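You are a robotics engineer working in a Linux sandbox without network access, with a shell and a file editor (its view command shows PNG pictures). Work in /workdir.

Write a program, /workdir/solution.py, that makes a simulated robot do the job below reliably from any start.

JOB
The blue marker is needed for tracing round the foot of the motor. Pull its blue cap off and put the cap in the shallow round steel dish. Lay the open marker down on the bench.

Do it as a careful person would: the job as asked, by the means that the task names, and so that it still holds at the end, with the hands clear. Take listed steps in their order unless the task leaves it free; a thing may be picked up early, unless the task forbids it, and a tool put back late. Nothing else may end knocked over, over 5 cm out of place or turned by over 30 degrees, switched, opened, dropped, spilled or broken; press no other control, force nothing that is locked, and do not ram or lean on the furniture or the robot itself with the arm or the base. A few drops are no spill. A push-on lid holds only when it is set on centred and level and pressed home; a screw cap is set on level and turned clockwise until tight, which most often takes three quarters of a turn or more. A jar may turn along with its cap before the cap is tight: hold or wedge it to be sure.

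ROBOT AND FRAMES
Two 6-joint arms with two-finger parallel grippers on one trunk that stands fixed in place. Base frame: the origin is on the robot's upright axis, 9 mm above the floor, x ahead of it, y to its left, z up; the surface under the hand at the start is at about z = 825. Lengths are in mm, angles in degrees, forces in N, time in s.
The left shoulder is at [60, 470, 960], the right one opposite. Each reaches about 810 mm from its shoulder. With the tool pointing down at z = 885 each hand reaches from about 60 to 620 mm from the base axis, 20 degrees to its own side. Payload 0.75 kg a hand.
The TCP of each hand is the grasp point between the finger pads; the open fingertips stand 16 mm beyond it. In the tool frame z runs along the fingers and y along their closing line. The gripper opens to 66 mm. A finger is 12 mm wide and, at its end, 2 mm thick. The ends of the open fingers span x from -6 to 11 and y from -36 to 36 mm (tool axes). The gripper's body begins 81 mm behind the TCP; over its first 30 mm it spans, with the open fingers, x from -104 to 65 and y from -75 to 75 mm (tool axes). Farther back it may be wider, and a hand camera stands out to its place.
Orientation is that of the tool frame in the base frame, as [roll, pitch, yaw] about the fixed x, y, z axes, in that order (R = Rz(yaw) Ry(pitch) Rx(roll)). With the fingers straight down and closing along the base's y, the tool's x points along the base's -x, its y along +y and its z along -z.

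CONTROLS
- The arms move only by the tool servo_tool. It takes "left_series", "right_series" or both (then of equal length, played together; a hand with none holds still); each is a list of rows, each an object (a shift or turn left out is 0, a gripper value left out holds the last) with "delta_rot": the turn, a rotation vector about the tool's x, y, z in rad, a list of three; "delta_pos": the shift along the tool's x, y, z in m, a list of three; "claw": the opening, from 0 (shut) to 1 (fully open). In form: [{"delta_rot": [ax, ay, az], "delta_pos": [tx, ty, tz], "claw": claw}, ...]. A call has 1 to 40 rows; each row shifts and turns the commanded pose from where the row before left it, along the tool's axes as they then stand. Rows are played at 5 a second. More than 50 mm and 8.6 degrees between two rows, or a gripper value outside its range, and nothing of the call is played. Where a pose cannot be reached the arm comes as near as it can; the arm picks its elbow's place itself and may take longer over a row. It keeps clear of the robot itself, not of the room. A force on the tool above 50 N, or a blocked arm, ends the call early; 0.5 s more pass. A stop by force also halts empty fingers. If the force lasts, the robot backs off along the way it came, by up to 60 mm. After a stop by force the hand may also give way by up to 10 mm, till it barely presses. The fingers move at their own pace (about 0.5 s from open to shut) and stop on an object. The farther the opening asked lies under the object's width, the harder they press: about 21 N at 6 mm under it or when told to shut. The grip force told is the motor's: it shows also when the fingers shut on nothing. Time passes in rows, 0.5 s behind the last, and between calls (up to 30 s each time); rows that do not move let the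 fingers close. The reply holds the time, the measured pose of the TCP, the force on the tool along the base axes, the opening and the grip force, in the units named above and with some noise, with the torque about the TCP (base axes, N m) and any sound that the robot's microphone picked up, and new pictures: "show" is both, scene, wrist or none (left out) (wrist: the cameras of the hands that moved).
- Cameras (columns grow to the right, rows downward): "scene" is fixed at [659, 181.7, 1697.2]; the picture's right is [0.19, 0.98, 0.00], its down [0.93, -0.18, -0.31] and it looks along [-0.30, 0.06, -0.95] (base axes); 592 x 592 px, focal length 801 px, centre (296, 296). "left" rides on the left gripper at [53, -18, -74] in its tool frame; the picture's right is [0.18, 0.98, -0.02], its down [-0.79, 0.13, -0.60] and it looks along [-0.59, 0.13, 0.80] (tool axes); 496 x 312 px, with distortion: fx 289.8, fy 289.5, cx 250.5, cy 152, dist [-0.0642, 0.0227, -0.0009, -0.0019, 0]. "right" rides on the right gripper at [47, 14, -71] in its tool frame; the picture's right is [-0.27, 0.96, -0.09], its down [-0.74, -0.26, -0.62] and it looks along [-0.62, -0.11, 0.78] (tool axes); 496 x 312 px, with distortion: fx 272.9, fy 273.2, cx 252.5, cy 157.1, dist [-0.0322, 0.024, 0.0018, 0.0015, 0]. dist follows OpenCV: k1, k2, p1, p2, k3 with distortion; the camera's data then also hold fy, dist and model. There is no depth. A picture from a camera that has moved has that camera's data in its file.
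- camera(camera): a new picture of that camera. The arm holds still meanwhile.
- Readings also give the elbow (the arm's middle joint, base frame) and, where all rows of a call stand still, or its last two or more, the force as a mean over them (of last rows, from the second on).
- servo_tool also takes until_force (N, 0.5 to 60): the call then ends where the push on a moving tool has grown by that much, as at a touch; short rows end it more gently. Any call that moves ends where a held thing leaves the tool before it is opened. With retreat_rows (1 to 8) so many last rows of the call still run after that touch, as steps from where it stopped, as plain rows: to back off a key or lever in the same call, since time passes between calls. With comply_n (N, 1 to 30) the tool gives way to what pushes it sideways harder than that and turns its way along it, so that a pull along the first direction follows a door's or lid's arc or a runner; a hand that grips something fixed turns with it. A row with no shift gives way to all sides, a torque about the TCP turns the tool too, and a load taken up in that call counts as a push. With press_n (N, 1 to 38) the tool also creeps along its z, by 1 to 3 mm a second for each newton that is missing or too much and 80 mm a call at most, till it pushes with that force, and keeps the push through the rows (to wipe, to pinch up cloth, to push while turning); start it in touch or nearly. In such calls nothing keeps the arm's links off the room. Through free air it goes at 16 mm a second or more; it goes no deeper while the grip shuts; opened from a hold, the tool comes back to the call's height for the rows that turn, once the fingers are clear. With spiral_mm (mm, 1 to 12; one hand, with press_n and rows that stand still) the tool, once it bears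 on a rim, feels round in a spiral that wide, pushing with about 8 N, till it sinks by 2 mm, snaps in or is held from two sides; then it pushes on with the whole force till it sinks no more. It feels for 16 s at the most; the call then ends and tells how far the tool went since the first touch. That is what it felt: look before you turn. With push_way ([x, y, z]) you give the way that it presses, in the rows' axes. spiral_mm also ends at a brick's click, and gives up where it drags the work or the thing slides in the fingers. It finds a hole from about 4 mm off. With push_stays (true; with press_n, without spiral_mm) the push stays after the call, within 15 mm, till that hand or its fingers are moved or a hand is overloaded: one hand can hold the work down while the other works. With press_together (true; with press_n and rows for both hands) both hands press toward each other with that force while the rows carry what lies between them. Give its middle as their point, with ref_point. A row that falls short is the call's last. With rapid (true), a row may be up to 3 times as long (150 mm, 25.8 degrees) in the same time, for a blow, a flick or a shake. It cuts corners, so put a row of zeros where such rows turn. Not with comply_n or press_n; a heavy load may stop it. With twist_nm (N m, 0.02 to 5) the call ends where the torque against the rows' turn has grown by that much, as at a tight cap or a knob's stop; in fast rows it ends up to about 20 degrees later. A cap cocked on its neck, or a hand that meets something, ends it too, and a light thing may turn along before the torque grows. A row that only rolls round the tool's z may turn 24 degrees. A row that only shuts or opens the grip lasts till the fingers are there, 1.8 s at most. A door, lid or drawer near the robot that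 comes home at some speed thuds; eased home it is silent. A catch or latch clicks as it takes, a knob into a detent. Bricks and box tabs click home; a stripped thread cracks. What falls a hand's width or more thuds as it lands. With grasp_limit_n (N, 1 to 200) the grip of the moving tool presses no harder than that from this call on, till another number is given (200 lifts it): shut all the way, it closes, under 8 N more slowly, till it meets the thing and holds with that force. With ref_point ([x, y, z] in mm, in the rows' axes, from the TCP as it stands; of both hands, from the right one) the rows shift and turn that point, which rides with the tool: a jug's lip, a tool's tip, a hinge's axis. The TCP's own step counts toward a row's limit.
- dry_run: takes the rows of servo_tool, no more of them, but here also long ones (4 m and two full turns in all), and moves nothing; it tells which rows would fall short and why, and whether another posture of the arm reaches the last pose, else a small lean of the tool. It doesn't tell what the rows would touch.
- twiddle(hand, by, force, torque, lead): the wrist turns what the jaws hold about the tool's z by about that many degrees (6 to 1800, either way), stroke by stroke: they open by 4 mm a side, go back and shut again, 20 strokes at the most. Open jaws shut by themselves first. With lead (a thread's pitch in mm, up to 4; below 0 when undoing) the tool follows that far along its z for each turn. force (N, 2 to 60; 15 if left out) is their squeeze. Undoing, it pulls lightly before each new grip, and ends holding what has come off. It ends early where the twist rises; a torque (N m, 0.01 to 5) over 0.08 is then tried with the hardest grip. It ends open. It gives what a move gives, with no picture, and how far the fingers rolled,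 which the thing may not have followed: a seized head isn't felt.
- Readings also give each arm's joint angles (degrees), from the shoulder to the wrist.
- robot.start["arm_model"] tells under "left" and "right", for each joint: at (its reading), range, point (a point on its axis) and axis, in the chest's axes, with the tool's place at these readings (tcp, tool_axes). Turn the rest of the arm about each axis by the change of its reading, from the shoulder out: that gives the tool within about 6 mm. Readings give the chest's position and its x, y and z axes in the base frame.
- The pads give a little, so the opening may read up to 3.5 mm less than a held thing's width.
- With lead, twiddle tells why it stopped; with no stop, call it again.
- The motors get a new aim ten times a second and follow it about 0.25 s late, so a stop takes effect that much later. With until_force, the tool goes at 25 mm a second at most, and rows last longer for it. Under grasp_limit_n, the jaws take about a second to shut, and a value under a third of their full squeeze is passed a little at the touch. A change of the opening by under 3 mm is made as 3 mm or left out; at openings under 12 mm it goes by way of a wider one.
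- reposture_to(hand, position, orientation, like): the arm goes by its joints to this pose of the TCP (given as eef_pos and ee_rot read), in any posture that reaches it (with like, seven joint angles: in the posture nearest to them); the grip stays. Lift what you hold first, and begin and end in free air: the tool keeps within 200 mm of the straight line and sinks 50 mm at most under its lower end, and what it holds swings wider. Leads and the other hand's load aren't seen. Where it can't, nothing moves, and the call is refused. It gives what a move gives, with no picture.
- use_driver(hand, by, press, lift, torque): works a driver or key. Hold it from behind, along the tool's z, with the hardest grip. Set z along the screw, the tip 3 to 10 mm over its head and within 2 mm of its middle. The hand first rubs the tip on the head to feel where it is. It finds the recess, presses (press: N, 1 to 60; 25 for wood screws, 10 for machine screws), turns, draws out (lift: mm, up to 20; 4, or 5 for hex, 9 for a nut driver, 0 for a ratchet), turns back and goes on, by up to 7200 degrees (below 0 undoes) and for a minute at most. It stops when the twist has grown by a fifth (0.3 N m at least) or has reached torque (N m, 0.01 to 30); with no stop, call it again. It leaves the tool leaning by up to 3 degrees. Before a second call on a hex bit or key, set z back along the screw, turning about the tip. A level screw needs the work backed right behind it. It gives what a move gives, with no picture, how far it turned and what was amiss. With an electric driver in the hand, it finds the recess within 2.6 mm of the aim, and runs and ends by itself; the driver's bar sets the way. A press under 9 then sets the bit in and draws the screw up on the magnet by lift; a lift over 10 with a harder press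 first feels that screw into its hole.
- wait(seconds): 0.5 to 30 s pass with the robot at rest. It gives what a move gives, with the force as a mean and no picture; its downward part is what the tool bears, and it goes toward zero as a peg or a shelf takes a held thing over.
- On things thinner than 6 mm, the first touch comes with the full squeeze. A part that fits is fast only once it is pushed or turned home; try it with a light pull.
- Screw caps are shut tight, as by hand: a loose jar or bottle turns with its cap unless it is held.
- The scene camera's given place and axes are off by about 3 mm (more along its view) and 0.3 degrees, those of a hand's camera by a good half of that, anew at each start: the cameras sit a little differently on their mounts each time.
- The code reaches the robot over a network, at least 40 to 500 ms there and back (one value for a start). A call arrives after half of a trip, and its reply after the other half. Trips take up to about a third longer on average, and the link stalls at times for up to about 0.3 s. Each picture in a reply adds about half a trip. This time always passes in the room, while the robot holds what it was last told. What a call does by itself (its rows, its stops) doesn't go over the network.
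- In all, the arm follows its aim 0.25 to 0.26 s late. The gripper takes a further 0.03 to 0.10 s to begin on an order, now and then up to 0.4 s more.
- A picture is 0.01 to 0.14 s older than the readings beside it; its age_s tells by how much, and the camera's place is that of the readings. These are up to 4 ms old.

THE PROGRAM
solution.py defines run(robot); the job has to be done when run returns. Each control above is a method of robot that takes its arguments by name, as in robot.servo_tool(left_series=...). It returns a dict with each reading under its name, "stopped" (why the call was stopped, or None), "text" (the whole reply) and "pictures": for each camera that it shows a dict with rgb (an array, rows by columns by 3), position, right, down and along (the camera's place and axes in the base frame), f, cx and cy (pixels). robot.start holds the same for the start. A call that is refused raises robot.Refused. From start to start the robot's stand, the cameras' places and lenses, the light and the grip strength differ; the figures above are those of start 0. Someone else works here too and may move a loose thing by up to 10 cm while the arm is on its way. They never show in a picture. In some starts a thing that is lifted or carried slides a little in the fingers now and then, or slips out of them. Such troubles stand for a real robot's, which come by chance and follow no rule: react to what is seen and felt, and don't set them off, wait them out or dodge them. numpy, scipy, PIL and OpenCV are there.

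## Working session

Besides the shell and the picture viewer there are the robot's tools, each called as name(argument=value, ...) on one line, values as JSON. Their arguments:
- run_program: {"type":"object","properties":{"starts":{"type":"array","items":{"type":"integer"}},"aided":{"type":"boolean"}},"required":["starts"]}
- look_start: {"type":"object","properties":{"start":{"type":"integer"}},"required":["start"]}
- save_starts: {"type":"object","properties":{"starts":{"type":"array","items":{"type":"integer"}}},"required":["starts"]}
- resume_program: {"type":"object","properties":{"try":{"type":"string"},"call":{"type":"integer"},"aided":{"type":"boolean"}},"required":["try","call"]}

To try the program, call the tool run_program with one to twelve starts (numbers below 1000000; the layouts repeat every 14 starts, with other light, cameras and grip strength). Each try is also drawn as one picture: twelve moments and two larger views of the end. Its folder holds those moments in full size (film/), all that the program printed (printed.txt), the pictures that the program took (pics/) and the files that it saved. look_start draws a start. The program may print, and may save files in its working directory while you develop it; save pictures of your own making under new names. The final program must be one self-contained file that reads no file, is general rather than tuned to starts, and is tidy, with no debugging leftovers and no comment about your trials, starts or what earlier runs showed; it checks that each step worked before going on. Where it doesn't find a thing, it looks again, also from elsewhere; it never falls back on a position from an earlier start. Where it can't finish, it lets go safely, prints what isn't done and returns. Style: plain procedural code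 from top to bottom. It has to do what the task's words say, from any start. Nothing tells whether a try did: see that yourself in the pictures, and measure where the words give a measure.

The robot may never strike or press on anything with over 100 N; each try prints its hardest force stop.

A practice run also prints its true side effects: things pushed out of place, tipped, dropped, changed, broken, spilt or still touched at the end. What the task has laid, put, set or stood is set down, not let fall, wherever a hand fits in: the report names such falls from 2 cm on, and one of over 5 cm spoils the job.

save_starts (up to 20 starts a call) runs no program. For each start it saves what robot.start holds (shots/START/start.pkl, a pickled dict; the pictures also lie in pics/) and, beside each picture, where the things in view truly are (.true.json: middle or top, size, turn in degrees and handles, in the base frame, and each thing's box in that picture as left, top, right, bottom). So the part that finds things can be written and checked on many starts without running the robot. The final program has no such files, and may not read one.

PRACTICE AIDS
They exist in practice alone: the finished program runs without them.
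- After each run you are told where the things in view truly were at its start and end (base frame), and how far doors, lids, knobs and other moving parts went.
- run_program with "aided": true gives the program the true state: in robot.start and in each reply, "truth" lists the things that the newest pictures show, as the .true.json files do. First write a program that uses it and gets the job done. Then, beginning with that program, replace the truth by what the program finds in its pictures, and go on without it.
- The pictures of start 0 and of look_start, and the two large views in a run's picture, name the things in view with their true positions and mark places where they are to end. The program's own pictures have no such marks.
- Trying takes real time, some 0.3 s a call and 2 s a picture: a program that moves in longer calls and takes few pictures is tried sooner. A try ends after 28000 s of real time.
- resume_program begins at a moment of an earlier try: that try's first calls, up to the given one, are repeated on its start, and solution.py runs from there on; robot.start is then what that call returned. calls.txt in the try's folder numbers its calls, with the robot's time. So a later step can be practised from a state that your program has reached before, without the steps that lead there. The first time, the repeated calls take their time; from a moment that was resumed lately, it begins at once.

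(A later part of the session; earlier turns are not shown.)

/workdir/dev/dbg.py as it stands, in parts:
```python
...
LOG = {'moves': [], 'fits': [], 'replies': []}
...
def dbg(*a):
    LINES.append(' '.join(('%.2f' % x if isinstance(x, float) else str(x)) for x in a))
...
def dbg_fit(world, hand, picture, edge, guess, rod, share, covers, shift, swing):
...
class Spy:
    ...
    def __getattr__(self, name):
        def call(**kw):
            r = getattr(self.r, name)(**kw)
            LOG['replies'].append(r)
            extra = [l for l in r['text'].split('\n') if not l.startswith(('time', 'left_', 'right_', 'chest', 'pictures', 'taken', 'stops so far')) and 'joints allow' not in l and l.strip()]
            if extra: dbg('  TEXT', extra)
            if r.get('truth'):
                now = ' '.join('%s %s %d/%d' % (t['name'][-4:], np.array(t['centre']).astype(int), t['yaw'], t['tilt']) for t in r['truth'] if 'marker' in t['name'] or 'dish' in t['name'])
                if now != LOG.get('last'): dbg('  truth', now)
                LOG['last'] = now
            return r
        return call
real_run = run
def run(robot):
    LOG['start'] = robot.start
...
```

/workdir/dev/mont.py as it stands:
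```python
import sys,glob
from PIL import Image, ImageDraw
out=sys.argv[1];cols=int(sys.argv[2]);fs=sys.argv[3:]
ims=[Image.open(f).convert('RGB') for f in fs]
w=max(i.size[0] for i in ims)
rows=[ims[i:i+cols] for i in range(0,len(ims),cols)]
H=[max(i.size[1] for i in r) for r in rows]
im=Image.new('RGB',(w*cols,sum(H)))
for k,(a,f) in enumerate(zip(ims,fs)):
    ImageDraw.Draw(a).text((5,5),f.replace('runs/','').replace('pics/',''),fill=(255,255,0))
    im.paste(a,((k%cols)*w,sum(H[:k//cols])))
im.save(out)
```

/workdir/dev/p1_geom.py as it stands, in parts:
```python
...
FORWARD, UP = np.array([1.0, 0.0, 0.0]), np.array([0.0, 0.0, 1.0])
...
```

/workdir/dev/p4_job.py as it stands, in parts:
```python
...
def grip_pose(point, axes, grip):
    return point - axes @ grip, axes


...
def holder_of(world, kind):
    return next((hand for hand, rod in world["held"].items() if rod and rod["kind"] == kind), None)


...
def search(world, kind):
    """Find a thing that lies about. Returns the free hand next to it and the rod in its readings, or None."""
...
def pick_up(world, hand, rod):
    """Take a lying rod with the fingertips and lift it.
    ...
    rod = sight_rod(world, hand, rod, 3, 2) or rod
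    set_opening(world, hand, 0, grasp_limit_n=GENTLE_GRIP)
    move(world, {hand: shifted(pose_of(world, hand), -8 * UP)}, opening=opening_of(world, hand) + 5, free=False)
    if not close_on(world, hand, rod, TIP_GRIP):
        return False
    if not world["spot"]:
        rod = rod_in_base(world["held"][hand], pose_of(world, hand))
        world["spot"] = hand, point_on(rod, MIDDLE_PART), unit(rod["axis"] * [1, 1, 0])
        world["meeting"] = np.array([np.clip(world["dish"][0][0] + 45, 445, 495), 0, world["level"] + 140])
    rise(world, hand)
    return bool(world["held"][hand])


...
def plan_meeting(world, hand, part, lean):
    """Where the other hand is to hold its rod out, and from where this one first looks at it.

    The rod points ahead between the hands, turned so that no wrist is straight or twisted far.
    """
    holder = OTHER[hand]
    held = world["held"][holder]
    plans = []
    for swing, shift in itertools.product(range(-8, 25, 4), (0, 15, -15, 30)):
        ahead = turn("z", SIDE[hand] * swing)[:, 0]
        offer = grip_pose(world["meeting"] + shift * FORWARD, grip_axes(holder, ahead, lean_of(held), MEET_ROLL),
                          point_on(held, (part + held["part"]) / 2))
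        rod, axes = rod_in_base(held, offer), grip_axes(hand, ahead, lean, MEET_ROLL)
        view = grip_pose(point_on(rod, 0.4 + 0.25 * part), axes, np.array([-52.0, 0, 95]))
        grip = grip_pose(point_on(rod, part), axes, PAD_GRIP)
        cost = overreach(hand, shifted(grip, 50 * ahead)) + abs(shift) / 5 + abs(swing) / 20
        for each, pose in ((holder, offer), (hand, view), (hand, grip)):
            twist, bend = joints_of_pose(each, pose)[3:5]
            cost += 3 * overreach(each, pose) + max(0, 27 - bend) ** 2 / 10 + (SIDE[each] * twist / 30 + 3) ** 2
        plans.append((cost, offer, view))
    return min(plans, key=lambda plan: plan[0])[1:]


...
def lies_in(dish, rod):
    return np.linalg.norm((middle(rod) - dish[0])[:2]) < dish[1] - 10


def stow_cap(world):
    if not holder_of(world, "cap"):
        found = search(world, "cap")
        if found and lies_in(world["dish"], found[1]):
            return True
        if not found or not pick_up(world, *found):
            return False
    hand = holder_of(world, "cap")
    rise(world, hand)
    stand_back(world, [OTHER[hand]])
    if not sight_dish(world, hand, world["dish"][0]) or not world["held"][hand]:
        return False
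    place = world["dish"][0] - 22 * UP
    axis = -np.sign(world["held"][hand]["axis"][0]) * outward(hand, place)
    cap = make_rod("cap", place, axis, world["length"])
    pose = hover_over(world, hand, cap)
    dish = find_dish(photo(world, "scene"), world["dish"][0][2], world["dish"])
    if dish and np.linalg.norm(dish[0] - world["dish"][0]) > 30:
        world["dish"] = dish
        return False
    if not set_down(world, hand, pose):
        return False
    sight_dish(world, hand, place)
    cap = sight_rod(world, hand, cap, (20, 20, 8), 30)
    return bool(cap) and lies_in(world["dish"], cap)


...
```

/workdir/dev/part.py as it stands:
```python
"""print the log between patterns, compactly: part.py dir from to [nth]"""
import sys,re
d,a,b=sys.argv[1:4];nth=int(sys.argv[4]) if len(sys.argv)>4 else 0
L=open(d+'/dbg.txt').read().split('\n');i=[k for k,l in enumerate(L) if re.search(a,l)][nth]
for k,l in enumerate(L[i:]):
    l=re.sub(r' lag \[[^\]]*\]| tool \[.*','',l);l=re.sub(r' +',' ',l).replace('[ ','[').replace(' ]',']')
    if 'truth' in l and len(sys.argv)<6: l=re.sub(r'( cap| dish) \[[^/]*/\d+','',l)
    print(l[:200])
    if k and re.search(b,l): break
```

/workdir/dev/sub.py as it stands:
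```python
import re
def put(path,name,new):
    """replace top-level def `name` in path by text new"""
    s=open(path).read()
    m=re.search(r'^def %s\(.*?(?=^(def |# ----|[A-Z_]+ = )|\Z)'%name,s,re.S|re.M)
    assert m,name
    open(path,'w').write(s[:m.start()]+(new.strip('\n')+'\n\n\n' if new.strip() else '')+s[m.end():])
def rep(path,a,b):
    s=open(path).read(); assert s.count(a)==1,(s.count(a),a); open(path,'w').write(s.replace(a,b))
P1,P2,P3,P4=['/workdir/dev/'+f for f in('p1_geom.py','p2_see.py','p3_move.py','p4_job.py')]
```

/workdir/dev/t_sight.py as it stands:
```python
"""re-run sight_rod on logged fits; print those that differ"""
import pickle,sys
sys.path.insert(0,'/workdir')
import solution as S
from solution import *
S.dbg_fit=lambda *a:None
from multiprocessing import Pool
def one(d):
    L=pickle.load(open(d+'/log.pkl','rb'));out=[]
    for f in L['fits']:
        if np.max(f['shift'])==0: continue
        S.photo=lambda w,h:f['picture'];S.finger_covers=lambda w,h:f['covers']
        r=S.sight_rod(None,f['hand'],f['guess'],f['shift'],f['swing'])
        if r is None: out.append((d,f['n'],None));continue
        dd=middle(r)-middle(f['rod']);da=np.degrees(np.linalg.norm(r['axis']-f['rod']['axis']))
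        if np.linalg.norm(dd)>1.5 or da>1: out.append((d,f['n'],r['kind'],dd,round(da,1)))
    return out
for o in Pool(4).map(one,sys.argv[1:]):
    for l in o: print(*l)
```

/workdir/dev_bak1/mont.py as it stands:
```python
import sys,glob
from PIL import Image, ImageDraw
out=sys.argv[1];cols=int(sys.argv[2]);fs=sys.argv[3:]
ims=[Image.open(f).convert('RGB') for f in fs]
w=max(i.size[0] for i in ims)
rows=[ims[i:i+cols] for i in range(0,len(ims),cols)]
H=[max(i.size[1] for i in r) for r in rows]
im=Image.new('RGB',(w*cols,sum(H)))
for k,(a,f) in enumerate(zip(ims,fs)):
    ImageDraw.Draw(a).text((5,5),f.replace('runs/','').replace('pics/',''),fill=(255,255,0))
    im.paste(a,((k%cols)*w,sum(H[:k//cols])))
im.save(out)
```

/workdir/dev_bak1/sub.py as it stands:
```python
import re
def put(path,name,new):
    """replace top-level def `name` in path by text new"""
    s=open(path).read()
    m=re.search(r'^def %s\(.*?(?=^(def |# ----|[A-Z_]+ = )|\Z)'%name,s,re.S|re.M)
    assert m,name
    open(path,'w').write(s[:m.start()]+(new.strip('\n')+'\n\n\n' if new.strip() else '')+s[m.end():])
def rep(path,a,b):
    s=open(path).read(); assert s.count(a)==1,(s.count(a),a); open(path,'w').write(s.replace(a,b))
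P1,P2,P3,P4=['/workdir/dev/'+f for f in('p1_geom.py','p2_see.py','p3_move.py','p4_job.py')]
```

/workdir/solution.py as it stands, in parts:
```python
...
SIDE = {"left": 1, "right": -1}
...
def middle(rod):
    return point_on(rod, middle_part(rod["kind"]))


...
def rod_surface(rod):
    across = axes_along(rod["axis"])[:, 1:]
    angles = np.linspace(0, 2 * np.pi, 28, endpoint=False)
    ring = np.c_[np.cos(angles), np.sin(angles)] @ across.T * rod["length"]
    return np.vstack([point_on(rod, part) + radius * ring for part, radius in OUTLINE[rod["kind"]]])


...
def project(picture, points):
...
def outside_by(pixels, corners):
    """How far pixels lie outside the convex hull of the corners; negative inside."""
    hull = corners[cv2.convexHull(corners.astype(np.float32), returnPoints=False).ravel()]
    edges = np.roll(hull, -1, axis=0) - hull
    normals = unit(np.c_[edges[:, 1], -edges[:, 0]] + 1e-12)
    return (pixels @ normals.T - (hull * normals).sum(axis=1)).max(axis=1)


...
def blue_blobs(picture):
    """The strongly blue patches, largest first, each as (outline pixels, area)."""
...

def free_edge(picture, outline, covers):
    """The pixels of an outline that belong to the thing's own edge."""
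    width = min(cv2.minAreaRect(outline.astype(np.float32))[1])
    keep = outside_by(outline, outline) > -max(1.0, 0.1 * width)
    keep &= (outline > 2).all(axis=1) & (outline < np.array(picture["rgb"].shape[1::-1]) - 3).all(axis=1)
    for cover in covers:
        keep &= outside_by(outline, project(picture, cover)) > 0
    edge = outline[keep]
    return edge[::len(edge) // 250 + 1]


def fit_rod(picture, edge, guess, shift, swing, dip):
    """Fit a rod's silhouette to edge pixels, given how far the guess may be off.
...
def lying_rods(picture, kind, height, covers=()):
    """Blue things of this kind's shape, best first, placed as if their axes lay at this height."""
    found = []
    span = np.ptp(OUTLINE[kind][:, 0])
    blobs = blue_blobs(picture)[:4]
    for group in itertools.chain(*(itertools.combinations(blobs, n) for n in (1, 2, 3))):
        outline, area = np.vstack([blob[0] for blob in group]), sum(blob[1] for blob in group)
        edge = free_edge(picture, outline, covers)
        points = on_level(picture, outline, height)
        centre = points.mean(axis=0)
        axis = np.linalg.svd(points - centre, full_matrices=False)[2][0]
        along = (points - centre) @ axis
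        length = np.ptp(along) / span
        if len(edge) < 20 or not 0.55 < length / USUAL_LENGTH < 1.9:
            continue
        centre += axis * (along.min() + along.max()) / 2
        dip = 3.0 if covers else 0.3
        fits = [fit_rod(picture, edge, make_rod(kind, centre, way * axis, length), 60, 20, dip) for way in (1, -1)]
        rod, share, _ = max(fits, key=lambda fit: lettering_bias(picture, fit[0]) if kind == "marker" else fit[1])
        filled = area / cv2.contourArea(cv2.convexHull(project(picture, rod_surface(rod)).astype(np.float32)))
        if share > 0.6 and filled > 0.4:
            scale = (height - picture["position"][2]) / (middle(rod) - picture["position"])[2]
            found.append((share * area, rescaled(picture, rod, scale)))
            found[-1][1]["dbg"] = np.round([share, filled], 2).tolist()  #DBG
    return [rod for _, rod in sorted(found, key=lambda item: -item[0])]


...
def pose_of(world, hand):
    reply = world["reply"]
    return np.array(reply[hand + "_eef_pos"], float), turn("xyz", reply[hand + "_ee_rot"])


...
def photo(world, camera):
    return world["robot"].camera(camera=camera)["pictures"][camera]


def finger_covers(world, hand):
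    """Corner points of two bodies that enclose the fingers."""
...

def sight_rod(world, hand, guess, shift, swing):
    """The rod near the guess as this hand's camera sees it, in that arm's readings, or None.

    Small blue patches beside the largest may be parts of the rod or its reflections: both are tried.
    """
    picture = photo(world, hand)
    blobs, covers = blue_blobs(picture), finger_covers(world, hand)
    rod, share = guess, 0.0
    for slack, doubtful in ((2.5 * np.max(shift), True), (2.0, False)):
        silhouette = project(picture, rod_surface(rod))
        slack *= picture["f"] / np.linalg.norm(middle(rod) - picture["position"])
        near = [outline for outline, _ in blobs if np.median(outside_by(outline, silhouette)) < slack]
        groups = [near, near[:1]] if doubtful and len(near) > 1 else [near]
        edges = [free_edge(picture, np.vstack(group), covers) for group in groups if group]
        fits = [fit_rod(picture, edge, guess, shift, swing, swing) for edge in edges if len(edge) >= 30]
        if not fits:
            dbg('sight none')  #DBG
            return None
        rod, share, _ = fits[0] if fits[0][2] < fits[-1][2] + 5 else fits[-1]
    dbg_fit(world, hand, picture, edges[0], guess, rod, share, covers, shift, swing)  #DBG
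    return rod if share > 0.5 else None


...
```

View /workdir/view/a.png

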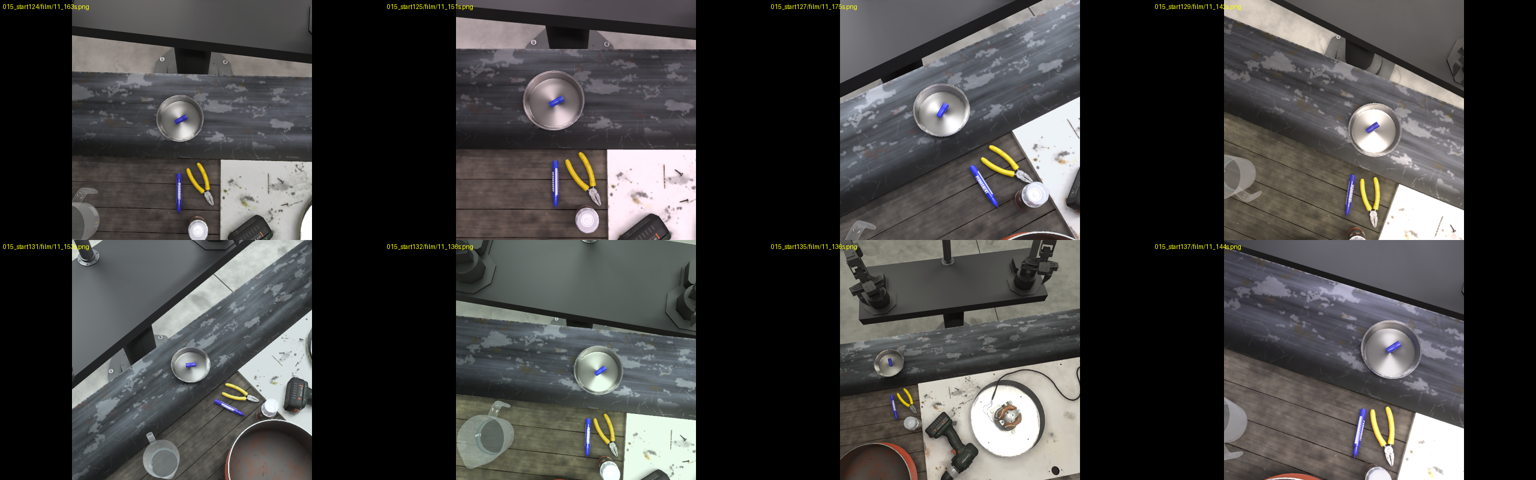

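```bash
cd /workdir && python3 - <<'E'
import glob,json,re
for d in sorted(glob.glob('runs/01[2-5]_*')):
    s=int(d.split('start')[1]);T={t['name']:t for t in json.load(open('shots/%d/pics/000_scene.true.json'%(s%14)))['things']}
    v=[l.split()[2:] for l in open(d+'/dbg.txt') if l.startswith('two')]
    print(s,'%+.1f'%(float(v[-1][0])-T['blue marker']['size'][2]/.92),'miss',v[-1][1],end=' | ')
E
echo; python3 dev/part.py runs/015_start137 '^two' '^held' 1;  python3 dev/part.py runs/015_start124 '^.array' '^held' 2; python3 dev/mont.py view/a.png 2 $(ls runs/015_start137/fit* | sed -n '5,6p') runs/015_start124/fit060.png runs/015_start124/fit062.png
```

```text
10 -0.1 miss 11.92 | 11 +0.2 miss 6.84 | 12 +0.4 miss 9.17 | 13 -0.5 miss 9.25 | 5 +1.4 miss 5.37 | 9 +1.4 miss 12.30 | 12 +0.4 miss 9.23 | 13 -0.4 miss 9.42 | 21 +0.3 miss 2.55 | 110 -0.1 miss 12.51 | 111 +0.1 miss 10.24 | 112 -0.3 miss 3.73 | 114 -0.3 miss 10.40 | 116 +0.2 miss 13.84 | 120 -1.0 miss 13.14 | 124 +0.2 miss 6.23 | 125 -0.1 miss 6.15 | 127 +1.7 miss 14.52 | 129 +2.6 miss 7.57 | 131 +0.8 miss 5.96 | 132 -0.8 miss 4.63 | 135 -0.7 miss 8.48 | 137 +1.2 miss 17.73 | 
two views 142.52 17.73
 fit#6 l marker [646.9 176.2 901.8] moved [0. 0. 0.] head 11.0 dip 2.9 share 1.00
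 dish [396. 202. 953.8] 84.00 0.79
plan left lean 30 roll 0 skew 0 part 0.53 cost 1 room 21 over 0.0
#7 t14 l [617.8 192.2 1011.4] err [0.2 1. -0.7] F [-20 14 -6] op 66.00 
#8 t16 l [635.7 183.3 959.4] err [1. 0.2 4.7] F [2 -2 6] op 66.00 
 fit#9 l marker [644.9 182.7 903.8] moved [-2. 6.5 2.] head 9.1 dip 1.7 share 1.00
plan left lean 30 roll 0 skew 0 part 0.53 cost 0 room 22 over 0.0
#10 t18 l [647.3 183.1 935.4] err [-0.6 -0.1 -3.6] F [-25 16 -2] op 34.10 
 fit#11 l marker [645. 185.3 903.5] moved [0.2 2.5 -0.3] head 9.1 dip 1.2 share 0.96
plan left lean 30 roll 0 skew 0 part 0.53 cost 0 room 23 over 0.0
#12 t20 l [647.6 185.7 921.1] err [-1.2 -1.4 1.8] F [13 -11 16] op 33.30 
#13 t22 l [647.6 185.7 915.3] err [-1.4 -1.4 7.4] F [10 -11 19] op 33.30 
#14 t23 l [647.6 185.7 909.4] err [-1.3 -1.6 13.2] F [7 -9 22] op 32.80 
#15 t25 l [646.3 184.1 923.8] err [-0.1 0.3 -0.1] F [-23 13 -3] op 34.10 
 fit#16 l marker [645.5 189.3 899.] moved [0.5 4. -4.6] head 8.2 dip 2.8 share 0.98
opening t27.9 left 0 16.10 8.40 [646.2 184.4 923.7] [-5. 3. 3.] None
#18 t29 l [646.2 184.4 915.7] err [0.2 -0.3 6.8] F [14 -12 17] op 20.80 
opening t30.9 left 0 15.30 32.90 [646.4 183. 922.7] [4. -5. 12.] None
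held left 0.52 off [7. 6.5 12.3] lean 30.01
[array([-40, 18, 116, -130, 30, 66]), array([41, 30, 97, 110, 28, -39])]
 fit#60 l barrel [500.3 -34. 916.4] moved [9.5 -31. -8.3] head -8.6 dip -1.7 share 0.99
#61 t115 l [504.7 1.8 932.5] err [-1.2 -0.1 -1.] F [-12 10 4] op 50.00 
 fit#62 l barrel [502.2 -32.5 921.3] moved [1.8 1.6 4.9] head -9.5 dip -1.7 share 0.96
#63 t118 l [502.3 -23.6 925.2] err [0.3 1. -0.5] F [-12 13 4] op 50.00 
 fit#64 l barrel [497.3 -29.4 922.9] moved [-4.9 3.1 1.6] head -9.2 dip -0.8 share 0.92
#65 t120 l [497.3 -20.6 926.8] err [-0.2 1.2 -2.5] F [15 -13 -9] op 50.00 
 fit#66 l barrel [495.9 -28.6 923.5] moved [-1.4 0.8 0.5] head -9.6 dip -1.7 share 0.92
opening t122.6 left 0 13.80 32.50 [497.5 -19.9 925.7] [14. -11. -3.] None
held left 0.47 off [-0.3 -1.5 -0.5] lean 30.85
```

View /workdir/view/a.png

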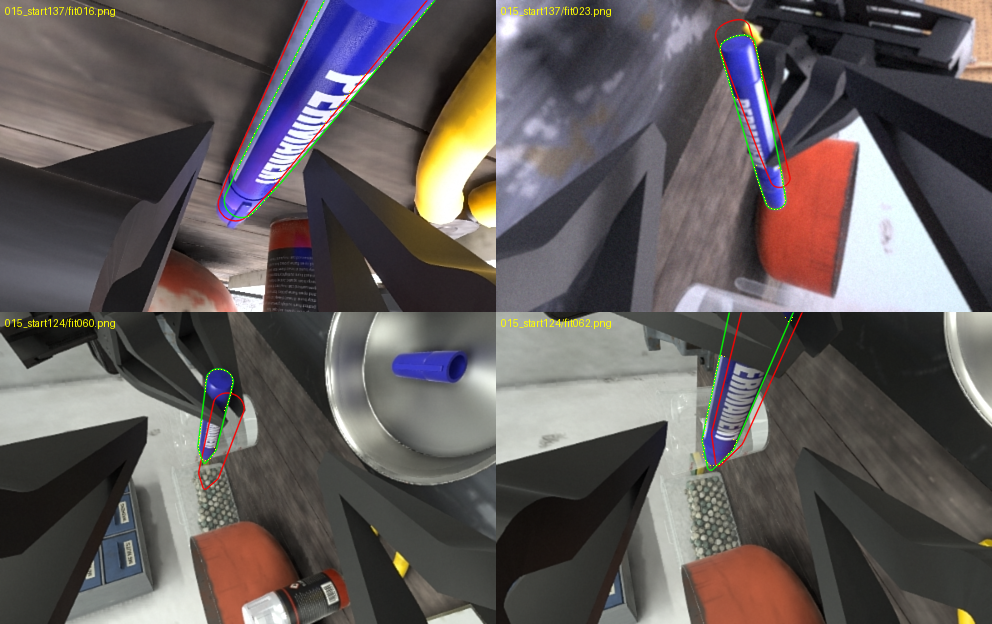

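```bash
cd /workdir/dev && python3 - <<'E'
from sub import *
put(P3,'sight_rod','''
def sight_rod(world, hand, guess, shift, swing):
    """The rod near the guess as this hand's camera sees it, in that arm's readings, or None.

    Blue patches near it may be its parts, reflections or another thing: the most that fit together count.
    """
    picture, covers = photo(world, hand), finger_covers(world, hand)
    silhouette = project(picture, rod_surface(guess))
    slack = 2.5 * np.max(shift) * picture["f"] / np.linalg.norm(middle(guess) - picture["position"])
    near = [outline for outline, _ in blue_blobs(picture) if np.median(outside_by(outline, silhouette)) < slack]
    best, found = np.inf, None
    for group in groups_of(near):
        edge = free_edge(picture, np.vstack(group), covers)
        if len(edge) >= 30:
            rod, share, cost = fit_rod(picture, edge, guess, shift, swing, swing)
            cost -= 30 * sum(map(len, group)) / sum(map(len, near))
            if share > 0.5 and cost < best:
                best, found = cost, rod
                shown = edge, guess, rod, share  #DBG
    dbg_fit(world, hand, picture, *shown, covers, shift, swing) if found else dbg('sight none')  #DBG
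    return found
''')
rep(P2,'''    blobs = blue_blobs(picture)[:4]
    for group in itertools.chain(*(itertools.combinations(blobs, n) for n in (1, 2, 3))):
''','''    for group in groups_of(blue_blobs(picture)):
''')
rep(P2,'''def free_edge(''','''def groups_of(blobs):
    """Every choice from the four largest patches."""
    return [group for size in range(1, 5) for group in itertools.combinations(blobs[:4], size)]


def free_edge(''')
rep('/workdir/dev/dbg.py','''            r = getattr(self.r, name)(**kw)
''','''            if name == 'servo_tool': inject(self.r, kw)
            r = getattr(self.r, name)(**kw)
''')
rep('/workdir/dev/dbg.py','''real_run = run
''','''BOX = {'n': 0}
real_new_world = new_world
def new_world(robot):
    BOX['w'] = real_new_world(robot); return BOX['w']
def inject(robot, kw):
    w = BOX['w']; key = round(sum(LOG['start']['pictures']['scene']['position']))
    if key not in FAULTS: return
    kind, n = FAULTS[key]
    hands = [h for h in SIDE if w['held'][h] and w['held'][h]['kind'] == kind]
    if len(hands) == 1 and len(kw.get(hands[0] + '_series', [])) > 3:
        BOX['n'] += 1
        if BOX['n'] == n:
            dbg('INJECT drop', kind, pose_of(w, hands[0])[0])
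            robot.servo_tool(**{hands[0] + '_series': [{'claw': .6}, {}, {}, {}, {}, {'claw': 0}, {}, {}]})
real_run = run
''')
E
cd ..; cat > dev/build.sh <<'E'
#!/bin/bash
# build.sh final | build.sh [start:kind:n ...]   (debug build, with drops injected in those starts)
cd /workdir
if [ "$1" = final ]; then cat dev/p[1-9]_*.py | grep -v '#DBG' > solution.py; else cat dev/p[1-9]_*.py dev/dbg.py > solution.py
python3 - "$@" >> solution.py <<'P'
import sys,pickle
F={}
for a in sys.argv[1:]:
    s,k,n=a.split(':');F[round(sum(pickle.load(open('shots/%s/start.pkl'%s,'rb'))['pictures']['scene']['position']))]=(k,int(n))
assert len(F)==len(sys.argv)-1
print('FAULTS =',F)
P
fi
python3 -c "import ast;ast.parse(open('solution.py').read())"; wc -l solution.py
E
bash dev/build.sh 14:marker:2 15:marker:3 16:marker:4 17:cap:1 19:barrel:1 20:barrel:2; python3 dev/t_sight.py runs/01[2-5]_start*
```

```text
1008 solution.py
runs/012_start12 9 marker [ -4.5 -10.8 -27.7] 13.8
runs/013_start21 66 barrel [0.5 0.1 0.4] 1.1
```

run_program(starts=[14,15,16,17,19,20], aided=true)

```text
start 14: the program ran to its end; ended at 189 s after 108 calls; force stops 0; side effects: none; picture: runs/016_start14/film.png
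truly, at the start (base frame, mm): blue marker middle [594.0, 347.0, 815.0], turned 96.0 degrees; steel parts dish middle [385.0, 389.0, 844.0], turned -99.0 degrees; yellow pliers middle [587.0, 421.0, 814.0], turned -155.0 degrees; pliers handle middle [581.0, 394.0, 814.0], turned to 0.0 degrees (shut 0.0, open 32.0); spray can cap middle [675.0, 407.0, 920.0], turned -174.0 degrees; spray button middle [675.0, 407.0, 925.0], slid to -0.0 (shut 0.0, open 3.0); measuring jug middle [665.0, 30.0, 877.0], turned 154.0 degrees; thin drill bit middle [591.0, 606.0, 826.0], turned 85.0 degrees; cutting oil can middle [675.0, 407.0, 861.0], turned -174.0 degrees; marker cap middle [643.0, 351.0, 815.0], turned 96.0 degrees; drill battery middle [722.0, 531.0, 861.0], turned -148.0 degrees; vice jaw middle [626.0, -272.0, 875.0], slid to -0.0 (shut 0.0, open 78.0); drill battery release key middle [761.0, 488.0, 860.0], turned to -0.0 degrees (shut 0.0, open 12.0)
truly, at the end (base frame, mm): blue marker middle [600.0, 343.0, 815.0], turned -86.0 degrees; marker cap middle [379.0, 394.0, 845.0], turned -104.0 degrees; steel parts dish middle [387.0, 388.0, 844.0], turned -100.0 degrees; yellow pliers middle [587.0, 421.0, 814.0], turned -155.0 degrees; pliers handle middle [581.0, 394.0, 814.0], turned to 0.0 degrees (shut 0.0, open 32.0); vice screw bar middle [622.0, -344.0, 852.0], turned to 0.0 degrees (shut 0.0, open 200.0); vice jaw middle [626.0, -272.0, 875.0], slid to -0.0 (shut 0.0, open 78.0); spray can cap middle [675.0, 407.0, 920.0], turned -174.0 degrees; spray button middle [675.0, 407.0, 925.0], slid to -0.0 (shut 0.0, open 3.0); cutting oil can middle [675.0, 407.0, 861.0], turned -174.0 degrees
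truly, parts that move: pliers handle turns from 0 (shut) to 32 (open) degrees: 0 at the start, 0 to 0 on the way, 0 at the end; spray button slides from 0 (shut) to 3 (open) mm: -0 at the start, -0 to -0 on the way, -0 at the end; vice jaw slides from 0 (shut) to 78 (open) mm: -0 at the start, -0 to -0 on the way, -0 at the end; drill battery release key turns from 0 (shut) to 12 (open) degrees: -0 at the start, -0 to -0 on the way, -0 at the end; vice screw bar turns from 0 (shut) to 200 (open) degrees: 0 at the start, 0 to 0 on the way, 0 at the end; drill chuck turns from 0 (shut) to 1440 (open) degrees: 1172.4 at the start, 1172.4 to 1172.4 on the way, 1172.4 at the end; drill direction switch slides from -4 (shut) to 4 (open) mm: 3.9 at the start, 3.9 to 3.9 on the way, 3.9 at the end
Done.

start 15: the program ran to its end; ended at 165 s after 97 calls; force stops 0; side effects: none; picture: runs/016_start15/film.png
truly, at the start (base frame, mm): blue marker middle [561.0, 17.0, 800.0], turned 97.0 degrees; steel parts dish middle [365.0, 5.0, 829.0], turned -109.0 degrees; thin drill bit middle [552.0, 267.0, 811.0], turned 87.0 degrees; wide-head screw middle [543.0, 300.0, 812.0], turned 139.0 degrees; yellow pliers middle [552.0, 88.0, 799.0], turned -153.0 degrees; spray can cap middle [638.0, 77.0, 901.0], turned -172.0 degrees; spray button middle [638.0, 77.0, 906.0], slid to -0.0 (shut 0.0, open 3.0); pliers handle middle [548.0, 63.0, 799.0], turned to 0.0 degrees (shut 0.0, open 32.0); slim screw middle [610.0, 307.0, 811.0], turned -167.0 degrees; short screw middle [556.0, 398.0, 812.0], turned -50.0 degrees; cutting oil can middle [638.0, 77.0, 845.0], turned -172.0 degrees; measuring jug middle [570.0, -312.0, 864.0], turned 127.0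 degrees; drill battery middle [680.0, 197.0, 844.0], turned -146.0 degrees; marker cap middle [608.0, 23.0, 800.0], turned 97.0 degrees; grey motor lead middle [669.0, 398.0, 915.0]; taped splice middle [611.0, 446.0, 851.0], turned 145.0 degrees
truly, at the end (base frame, mm): blue marker middle [567.0, 19.0, 800.0], turned 87.0 degrees; wide-head screw middle [543.0, 300.0, 812.0], turned 139.0 degrees; measuring jug middle [570.0, -312.0, 864.0], turned 127.0 degrees; thin drill bit middle [552.0, 267.0, 811.0], turned 87.0 degrees; vice jaw middle [608.0, -577.0, 858.0], slid to -0.0 (shut 0.0, open 75.0); marker cap middle [367.0, 11.0, 830.0], turned 33.0 degrees; steel parts dish middle [364.0, 6.0, 829.0], turned -109.0 degrees
truly, parts that move: spray button slides from 0 (shut) to 3 (open) mm: -0 at the start, -0 to -0 on the way, -0 at the end; pliers handle turns from 0 (shut) to 32 (open) degrees: 0 at the start, 0 to 0 on the way, 0 at the end; vice jaw slides from 0 (shut) to 75 (open) mm: -0 at the start, -0 to -0 on the way, -0 at the end; drill chuck turns from 0 (shut) to 1440 (open) degrees: 1172.4 at the start, 1172.4 to 1172.4 on the way, 1172.4 at the end; drill battery release key turns from 0 (shut) to 12 (open) degrees: -0 at the start, -0 to -0 on the way, -0 at the end
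Done.

start 16: the program ran to its end; ended at 210 s after 118 calls; force stops 0; side effects: none; picture: runs/016_start16/film.png
truly, at the start (base frame, mm): blue marker middle [620.0, -40.0, 790.0], turned 106.0 degrees; steel parts dish middle [433.0, -61.0, 819.0], turned -73.0 degrees; thin drill bit middle [573.0, 207.0, 801.0], turned 95.0 degrees; wide-head screw middle [559.0, 240.0, 803.0], turned 148.0 degrees; yellow pliers middle [601.0, 29.0, 789.0], turned -144.0 degrees; pliers handle middle [600.0, 4.0, 789.0], turned to 0.0 degrees (shut 0.0, open 32.0); slim screw middle [625.0, 256.0, 802.0], turned -158.0 degrees; measuring jug middle [723.0, -292.0, 854.0], turned 120.0 degrees; marker cap middle [666.0, -27.0, 790.0], turned 106.0 degrees; spray can cap middle [715.0, 51.0, 892.0], turned -145.0 degrees; spray button middle [715.0, 51.0, 897.0], slid to -0.0 (shut 0.0, open 3.0); drill battery middle [711.0, 158.0, 835.0], turned -137.0 degrees; grey motor lead middle [670.0, 356.0, 905.0]; cutting oil can middle [715.0, 51.0, 835.0], turned -145.0 degrees
truly, at the end (base frame, mm): blue marker middle [628.0, -29.0, 791.0], turned 109.0 degrees; wide-head screw middle [559.0, 240.0, 803.0], turned 148.0 degrees; marker cap middle [431.0, -69.0, 820.0], turned 140.0 degrees; thin drill bit middle [573.0, 207.0, 801.0], turned 95.0 degrees; steel parts dish middle [433.0, -61.0, 819.0], turned -73.0 degrees; slim screw middle [625.0, 256.0, 802.0], turned -158.0 degrees
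truly, parts that move: pliers handle turns from 0 (shut) to 32 (open) degrees: 0 at the start, 0 to 0 on the way, 0 at the end; spray button slides from 0 (shut) to 3 (open) mm: -0 at the start, -0 to -0 on the way, -0 at the end; drill battery release key turns from 0 (shut) to 12 (open) degrees: -0 at the start, -0 to -0 on the way, -0 at the end; drill trigger slides from 0 (shut) to 8 (open) mm: -0 at the start, -0 to -0 on the way, -0 at the end; motor fan turns from 0 (shut) to 360 (open) degrees: -0 at the start, -0 to -0 on the way, -0 at the end
Done.

start 17: the program ran to its end; ended at 186 s after 110 calls; force stops 0; side effects: none; picture: runs/016_start17/film.png
truly, at the start (base frame, mm): blue marker middle [685.0, 274.0, 919.0], turned 105.0 degrees; steel parts dish middle [470.0, 249.0, 954.0], turned -99.0 degrees; yellow pliers middle [664.0, 353.0, 918.0], turned -145.0 degrees; pliers handle middle [663.0, 324.0, 918.0], turned to 0.0 degrees (shut 0.0, open 32.0)
truly, at the end (base frame, mm): blue marker middle [683.0, 278.0, 920.0], turned 103.0 degrees; marker cap middle [469.0, 244.0, 955.0], turned -116.0 degrees; steel parts dish middle [471.0, 248.0, 954.0], turned -99.0 degrees; yellow pliers middle [664.0, 353.0, 918.0], turned -145.0 degrees; thin drill bit middle [635.0, 556.0, 931.0], turned 95.0 degrees; pliers handle middle [663.0, 324.0, 918.0], turned to 0.0 degrees (shut 0.0, open 32.0)
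truly, parts that move: pliers handle turns from 0 (shut) to 32 (open) degrees: 0 at the start, 0 to 0 on the way, 0 at the end; drill battery release key turns from 0 (shut) to 12 (open) degrees: -0 at the start, -0 to -0 on the way, -0 at the end; spray button slides from 0 (shut) to 3 (open) mm: -0 at the start, -0 to -0 on the way, -0 at the end; drill trigger slides from 0 (shut) to 9 (open) mm: -0 at the start, -0 to -0 on the way, -0 at the end; drill torque collar turns from 0 (shut) to 300 (open) degrees: 120 at the start, 120 to 120 on the way, 120 at the end; vice jaw slides from 0 (shut) to 86 (open) mm: 0 at the start, 0 to 0 on the way, 0 at the end
Done.

start 19: the program ran to its end; ended at 468 s after 287 calls; force stops 0; side effects: none; picture: runs/016_start19/film.png
truly, at the start (base frame, mm): blue marker middle [624.0, -44.0, 791.0], turned 95.0 degrees; steel parts dish middle [427.0, -36.0, 819.0], turned -107.0 degrees; yellow pliers middle [619.0, 28.0, 790.0], turned -156.0 degrees; pliers handle middle [613.0, 3.0, 790.0], turned to 0.0 degrees (shut 0.0, open 32.0); thin drill bit middle [626.0, 208.0, 802.0], turned 84.0 degrees; wide-head screw middle [619.0, 242.0, 804.0], turned 137.0 degrees; measuring jug middle [590.0, -324.0, 848.0], turned 164.0 degrees; spray can cap middle [726.0, 21.0, 893.0], turned -166.0 degrees; spray button middle [726.0, 21.0, 898.0], slid to -0.0 (shut 0.0, open 3.0); marker cap middle [672.0, -40.0, 791.0], turned 95.0 degrees; slim screw middle [686.0, 245.0, 803.0], turned -170.0 degrees; cutting oil can middle [726.0, 21.0, 836.0], turned -166.0 degrees; drill battery middle [752.0, 132.0, 836.0], turned -149.0 degrees
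truly, at the end (base frame, mm): blue marker middle [431.0, -35.0, 820.0], turned -13.0 degrees; measuring jug middle [590.0, -324.0, 848.0], turned 164.0 degrees; marker cap middle [413.0, -36.0, 821.0], turned 160.0 degrees; wide-head screw middle [619.0, 242.0, 804.0], turned 137.0 degrees; steel parts dish middle [427.0, -36.0, 819.0], turned -107.0 degrees; thin drill bit middle [626.0, 208.0, 802.0], turned 84.0 degrees
truly, parts that move: pliers handle turns from 0 (shut) to 32 (open) degrees: 0 at the start, 0 to 0 on the way, 0 at the end; spray button slides from 0 (shut) to 3 (open) mm: -0 at the start, -0 to -0 on the way, -0 at the end; drill trigger slides from 0 (shut) to 8 (open) mm: -0 at the start, -0 to -0 on the way, -0 at the end; drill direction switch slides from -4 (shut) to 4 (open) mm: 3.8 at the start, 3.8 to 3.8 on the way, 3.8 at the end; drill battery release key turns from 0 (shut) to 12 (open) degrees: -0 at the start, -0 to -0 on the way, -0 at the end; black turntable top turns from 0 (shut) to 360 (open) degrees: -0 at the start, -0 to -0 on the way, -0 at the end; motor fan turns from 0 (shut) to 360 (open) degrees: -0 at the start, -0 to -0 on the way, -0 at the end; vice jaw slides from 0 (shut) to 75 (open) mm: -0 at the start, -0 to -0 on the way, -0 at the end
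Not done: putting the cap in the dish; laying the open marker down

start 20: the program ran to its end; ended at 237 s after 127 calls; force stops 0; side effects: none; picture: runs/016_start20/film.png
truly, at the start (base frame, mm): blue marker middle [635.0, 132.0, 902.0], turned 104.0 degrees; steel parts dish middle [411.0, 131.0, 936.0], turned -84.0 degrees; yellow pliers middle [616.0, 210.0, 901.0], turned -147.0 degrees; pliers handle middle [615.0, 182.0, 901.0], turned to 0.0 degrees (shut 0.0, open 32.0); thin drill bit middle [593.0, 411.0, 914.0], turned 93.0 degrees; measuring jug middle [671.0, -168.0, 970.0], turned 170.0 degrees; wide-head screw middle [579.0, 447.0, 916.0], turned 146.0 degrees; spray can cap middle [714.0, 209.0, 1016.0], turned -166.0 degrees; spray button middle [714.0, 209.0, 1022.0], slid to -0.0 (shut 0.0, open 3.0)
truly, at the end (base frame, mm): blue marker middle [649.0, 125.0, 902.0], turned 100.0 degrees; marker cap middle [403.0, 134.0, 937.0], turned 43.0 degrees; steel parts dish middle [411.0, 131.0, 936.0], turned -84.0 degrees; thin drill bit middle [593.0, 411.0, 914.0], turned 93.0 degrees; yellow pliers middle [616.0, 210.0, 901.0], turned -147.0 degrees
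truly, parts that move: pliers handle turns from 0 (shut) to 32 (open) degrees: 0 at the start, 0 to 0 on the way, 0 at the end; spray button slides from 0 (shut) to 3 (open) mm: -0 at the start, -0 to -0 on the way, -0 at the end; drill battery release key turns from 0 (shut) to 12 (open) degrees: -0 at the start, -0 to -0 on the way, -0 at the end; drill torque collar turns from 0 (shut) to 300 (open) degrees: 120 at the start, 120 to 120 on the way, 120 at the end; drill chuck turns from 0 (shut) to 1440 (open) degrees: 1172.4 at the start, 1172.4 to 1172.4 on the way, 1172.4 at the end; drill trigger slides from 0 (shut) to 8 (open) mm: -0 at the start, -0 to -0 on the way, -0 at the end; black turntable top turns from 0 (shut) to 360 (open) degrees: -0 at the start, -0 to -0 on the way, -0 at the end; vice jaw slides from 0 (shut) to 84 (open) mm: -0 at the start, -0 to -0 on the way, -0 at the end
Done.
```

```bash
cd /workdir && for s in 14 15 16 17 20; do echo == $s; grep -E '^(STEP|INJECT|LOST|held|plan|sight none|  TEXT)|CUT' runs/016_start$s/dbg.txt | sed -n '/INJECT/,$p' | grep -v pop | tr -s ' ' | cut -c1-90 | uniq | head -9 | tr '\n' ';'; echo; done; echo == 19;  grep -E '^(STEP|INJECT|LOST|held|plan|sight none|  TEXT|  loose|  fit)|CUT' runs/016_start19/dbg.txt | sed -n '/INJECT/,$p' | tr -s ' ' | cut -c1-130 | uniq -c | head -14; ls runs/016_start19/pics/*.png | sed -n '17,26p' | tr '\n' ' '
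```

```text
== 14
INJECT drop marker [599.8 348.8 865.9];LOST left marker;STEP pulling the cap off;plan left lean 30 roll 0 skew 0 part 0.53 cost 0 room 23 over 0.0;plan left lean 30 roll 0 skew 0 part 0.53 cost 0 room 22 over 0.0;held left 0.54 off [2.9 2.2 4.6] lean 31.91;held right 0.10 off [-0.6 -0.3 -3.2] lean 10.17;held left 0.88 off [-0.5 -1.4 -2.7] lean 9.88;STEP putting the cap in the dish;
== 15
INJECT drop marker [531.9 52.7 918.7];LOST left marker;sight none;STEP pulling the cap off;plan right lean 28 roll 6 skew 0 part 0.53 cost 3 room 19 over 0.0;plan right lean 28 roll 9 skew 0 part 0.53 cost 4 room 20 over 0.0;plan right lean 30 roll 6 skew 8 part 0.53 cost 4 room 20 over 0.0;held right 0.53 off [-1.8 -2.6 -3.9] lean 29.73;held left 0.88 off [-0.1 0.2 -0.5] lean 10.06;
== 16
INJECT drop marker [458.8 -7.3 940.9];LOST left marker;sight none;STEP pulling the cap off;plan right lean 32 roll -15 skew 0 part 0.53 cost 20 room 10 over 0.9;plan right lean 34 roll -15 skew 4 part 0.53 cost 18 room 9 over 0.0;plan right lean 34 roll -15 skew 4 part 0.53 cost 18 room 10 over 0.0;held right 0.52 off [1.1 2.6 1.8] lean 36.23;held left 0.13 off [-0.2 -0.7 -1. ] lean 10.16;
== 17
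INJECT drop cap [ 577. 7.6 1046. ];LOST left cap;STEP putting the cap in the dish;plan left lean 34 roll 6 skew 0 part 0.87 cost 32 room 19 over 0.0;plan left lean 32 roll 15 skew 0 part 0.87 cost 34 room 15 over 0.1;plan left lean 34 roll 6 skew 0 part 0.87 cost 33 room 18 over 0.0;held left 0.88 off [1.1 1. 1.5] lean 35.61;plan left lean 12 roll 0 skew 0 part 0.88 cost 0 room 35 over 0.0;STEP laying the open marker down;
== 20
INJECT drop barrel [ 404.2 -227.4 1073.3];LOST right barrel;sight none;STEP laying the open marker down;plan right lean 32 roll 0 skew 180 part 0.53 cost 0 room 22 over 0.0;held right 0.52 off [-0.1 -1.1 -0.1] lean 34.16;held left 0.10 off [-0.6 0.1 -1. ] lean 29.91;plan left lean 44 roll 15 skew 180 part 0.10 cost 40 room 3 over 0.0;
== 19
      1 INJECT drop barrel [378.1 5.2 925.3]
      1 LOST left barrel
      1 plan right lean 12 roll 0 skew 0 part 0.87 cost 0 room 31 over 0.0
      1 sight none
      1 STEP putting the cap in the dish
      9  loose cap []
      1 STEP putting the cap in the dish
      9  loose cap []
      1 STEP putting the cap in the dish
      9  loose cap []
      1 STEP putting the cap in the dish
      9  loose cap []
      1 STEP putting the cap in the dish
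      9  loose cap []
runs/016_start19/pics/055_right.png runs/016_start19/pics/057_scene.png runs/016_start19/pics/060_scene.png runs/016_start19/pics/070_right.png runs/016_start19/pics/071_scene.png runs/016_start19/pics/072_right.png runs/016_start19/pics/074_scene.png runs/016_start19/pics/076_left.png runs/016_start19/pics/079_left.png runs/016_start19/pics/081_left.png 
```

```bash
cd /workdir && python3 dev/mont.py view/a.png 2 runs/016_start19/pics/072_right.png runs/016_start19/pics/076_left.png
```

```text
(no output)
```

View /workdir/view/a.png

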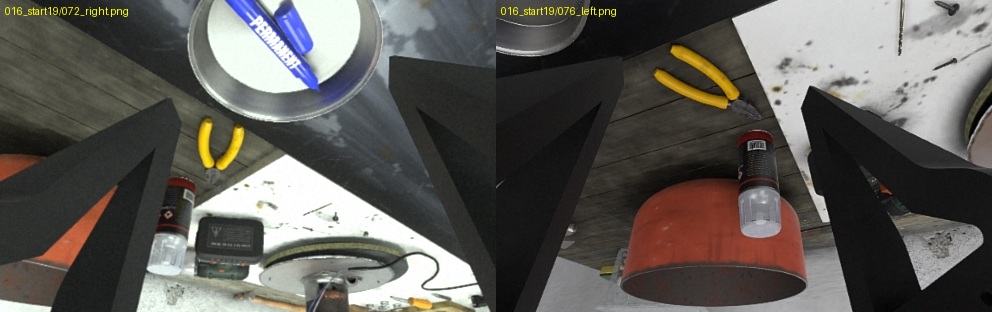

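```bash
cd /workdir/dev && python3 - <<'E'
from sub import *
rep(P4,'''def stow_cap(world):
''','''def stow_cap(world):
    if not holder_of(world, "barrel"):
        found = search(world, "barrel")
        if found and (lies_in(world["dish"], found[1]) or not holder_of(world, "cap")):
            pick_up(world, *found)
''')
rep(P4,'''np.array([np.clip(world["dish"][0][0] + 45, 445, 495), 0, world["level"] + 140])''','''np.array([max(world["dish"][0][0] + 45, 445), 0, world["level"] + 140])''')
rep(P4,'''    plans = []
    for swing''','''    place = np.r_[min(world["meeting"][0], 495), world["meeting"][1:]]
    plans = []
    for swing''')
rep(P4,'offer = grip_pose(world["meeting"] + shift * FORWARD,','offer = grip_pose(place + shift * FORWARD,')
E
cd ..; bash dev/build.sh 19:barrel:1 27:barrel:3 22:cap:1 18:barrel:2 24:marker:8 26:barrel:5
cat > dev/inj.sh <<'E'
for d in "$@"; do echo == $d; grep -E '^(STEP|INJECT|LOST|held|plan|sight none|  TEXT|  loose)|CUT' $d/dbg.txt | sed -n '/INJECT\|LOST/,$p' | grep -v pop | tr -s ' ' | sed 's/ off \[.*//; s/^STEP \(....\).*/STEP \1/; s/ loose \([a-z]*\) \[(.*/ saw \1/' | cut -c1-90 | uniq | head -${N:-14} | tr '\n' ';'; echo; done
E
```

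```text
1013 solution.py
```

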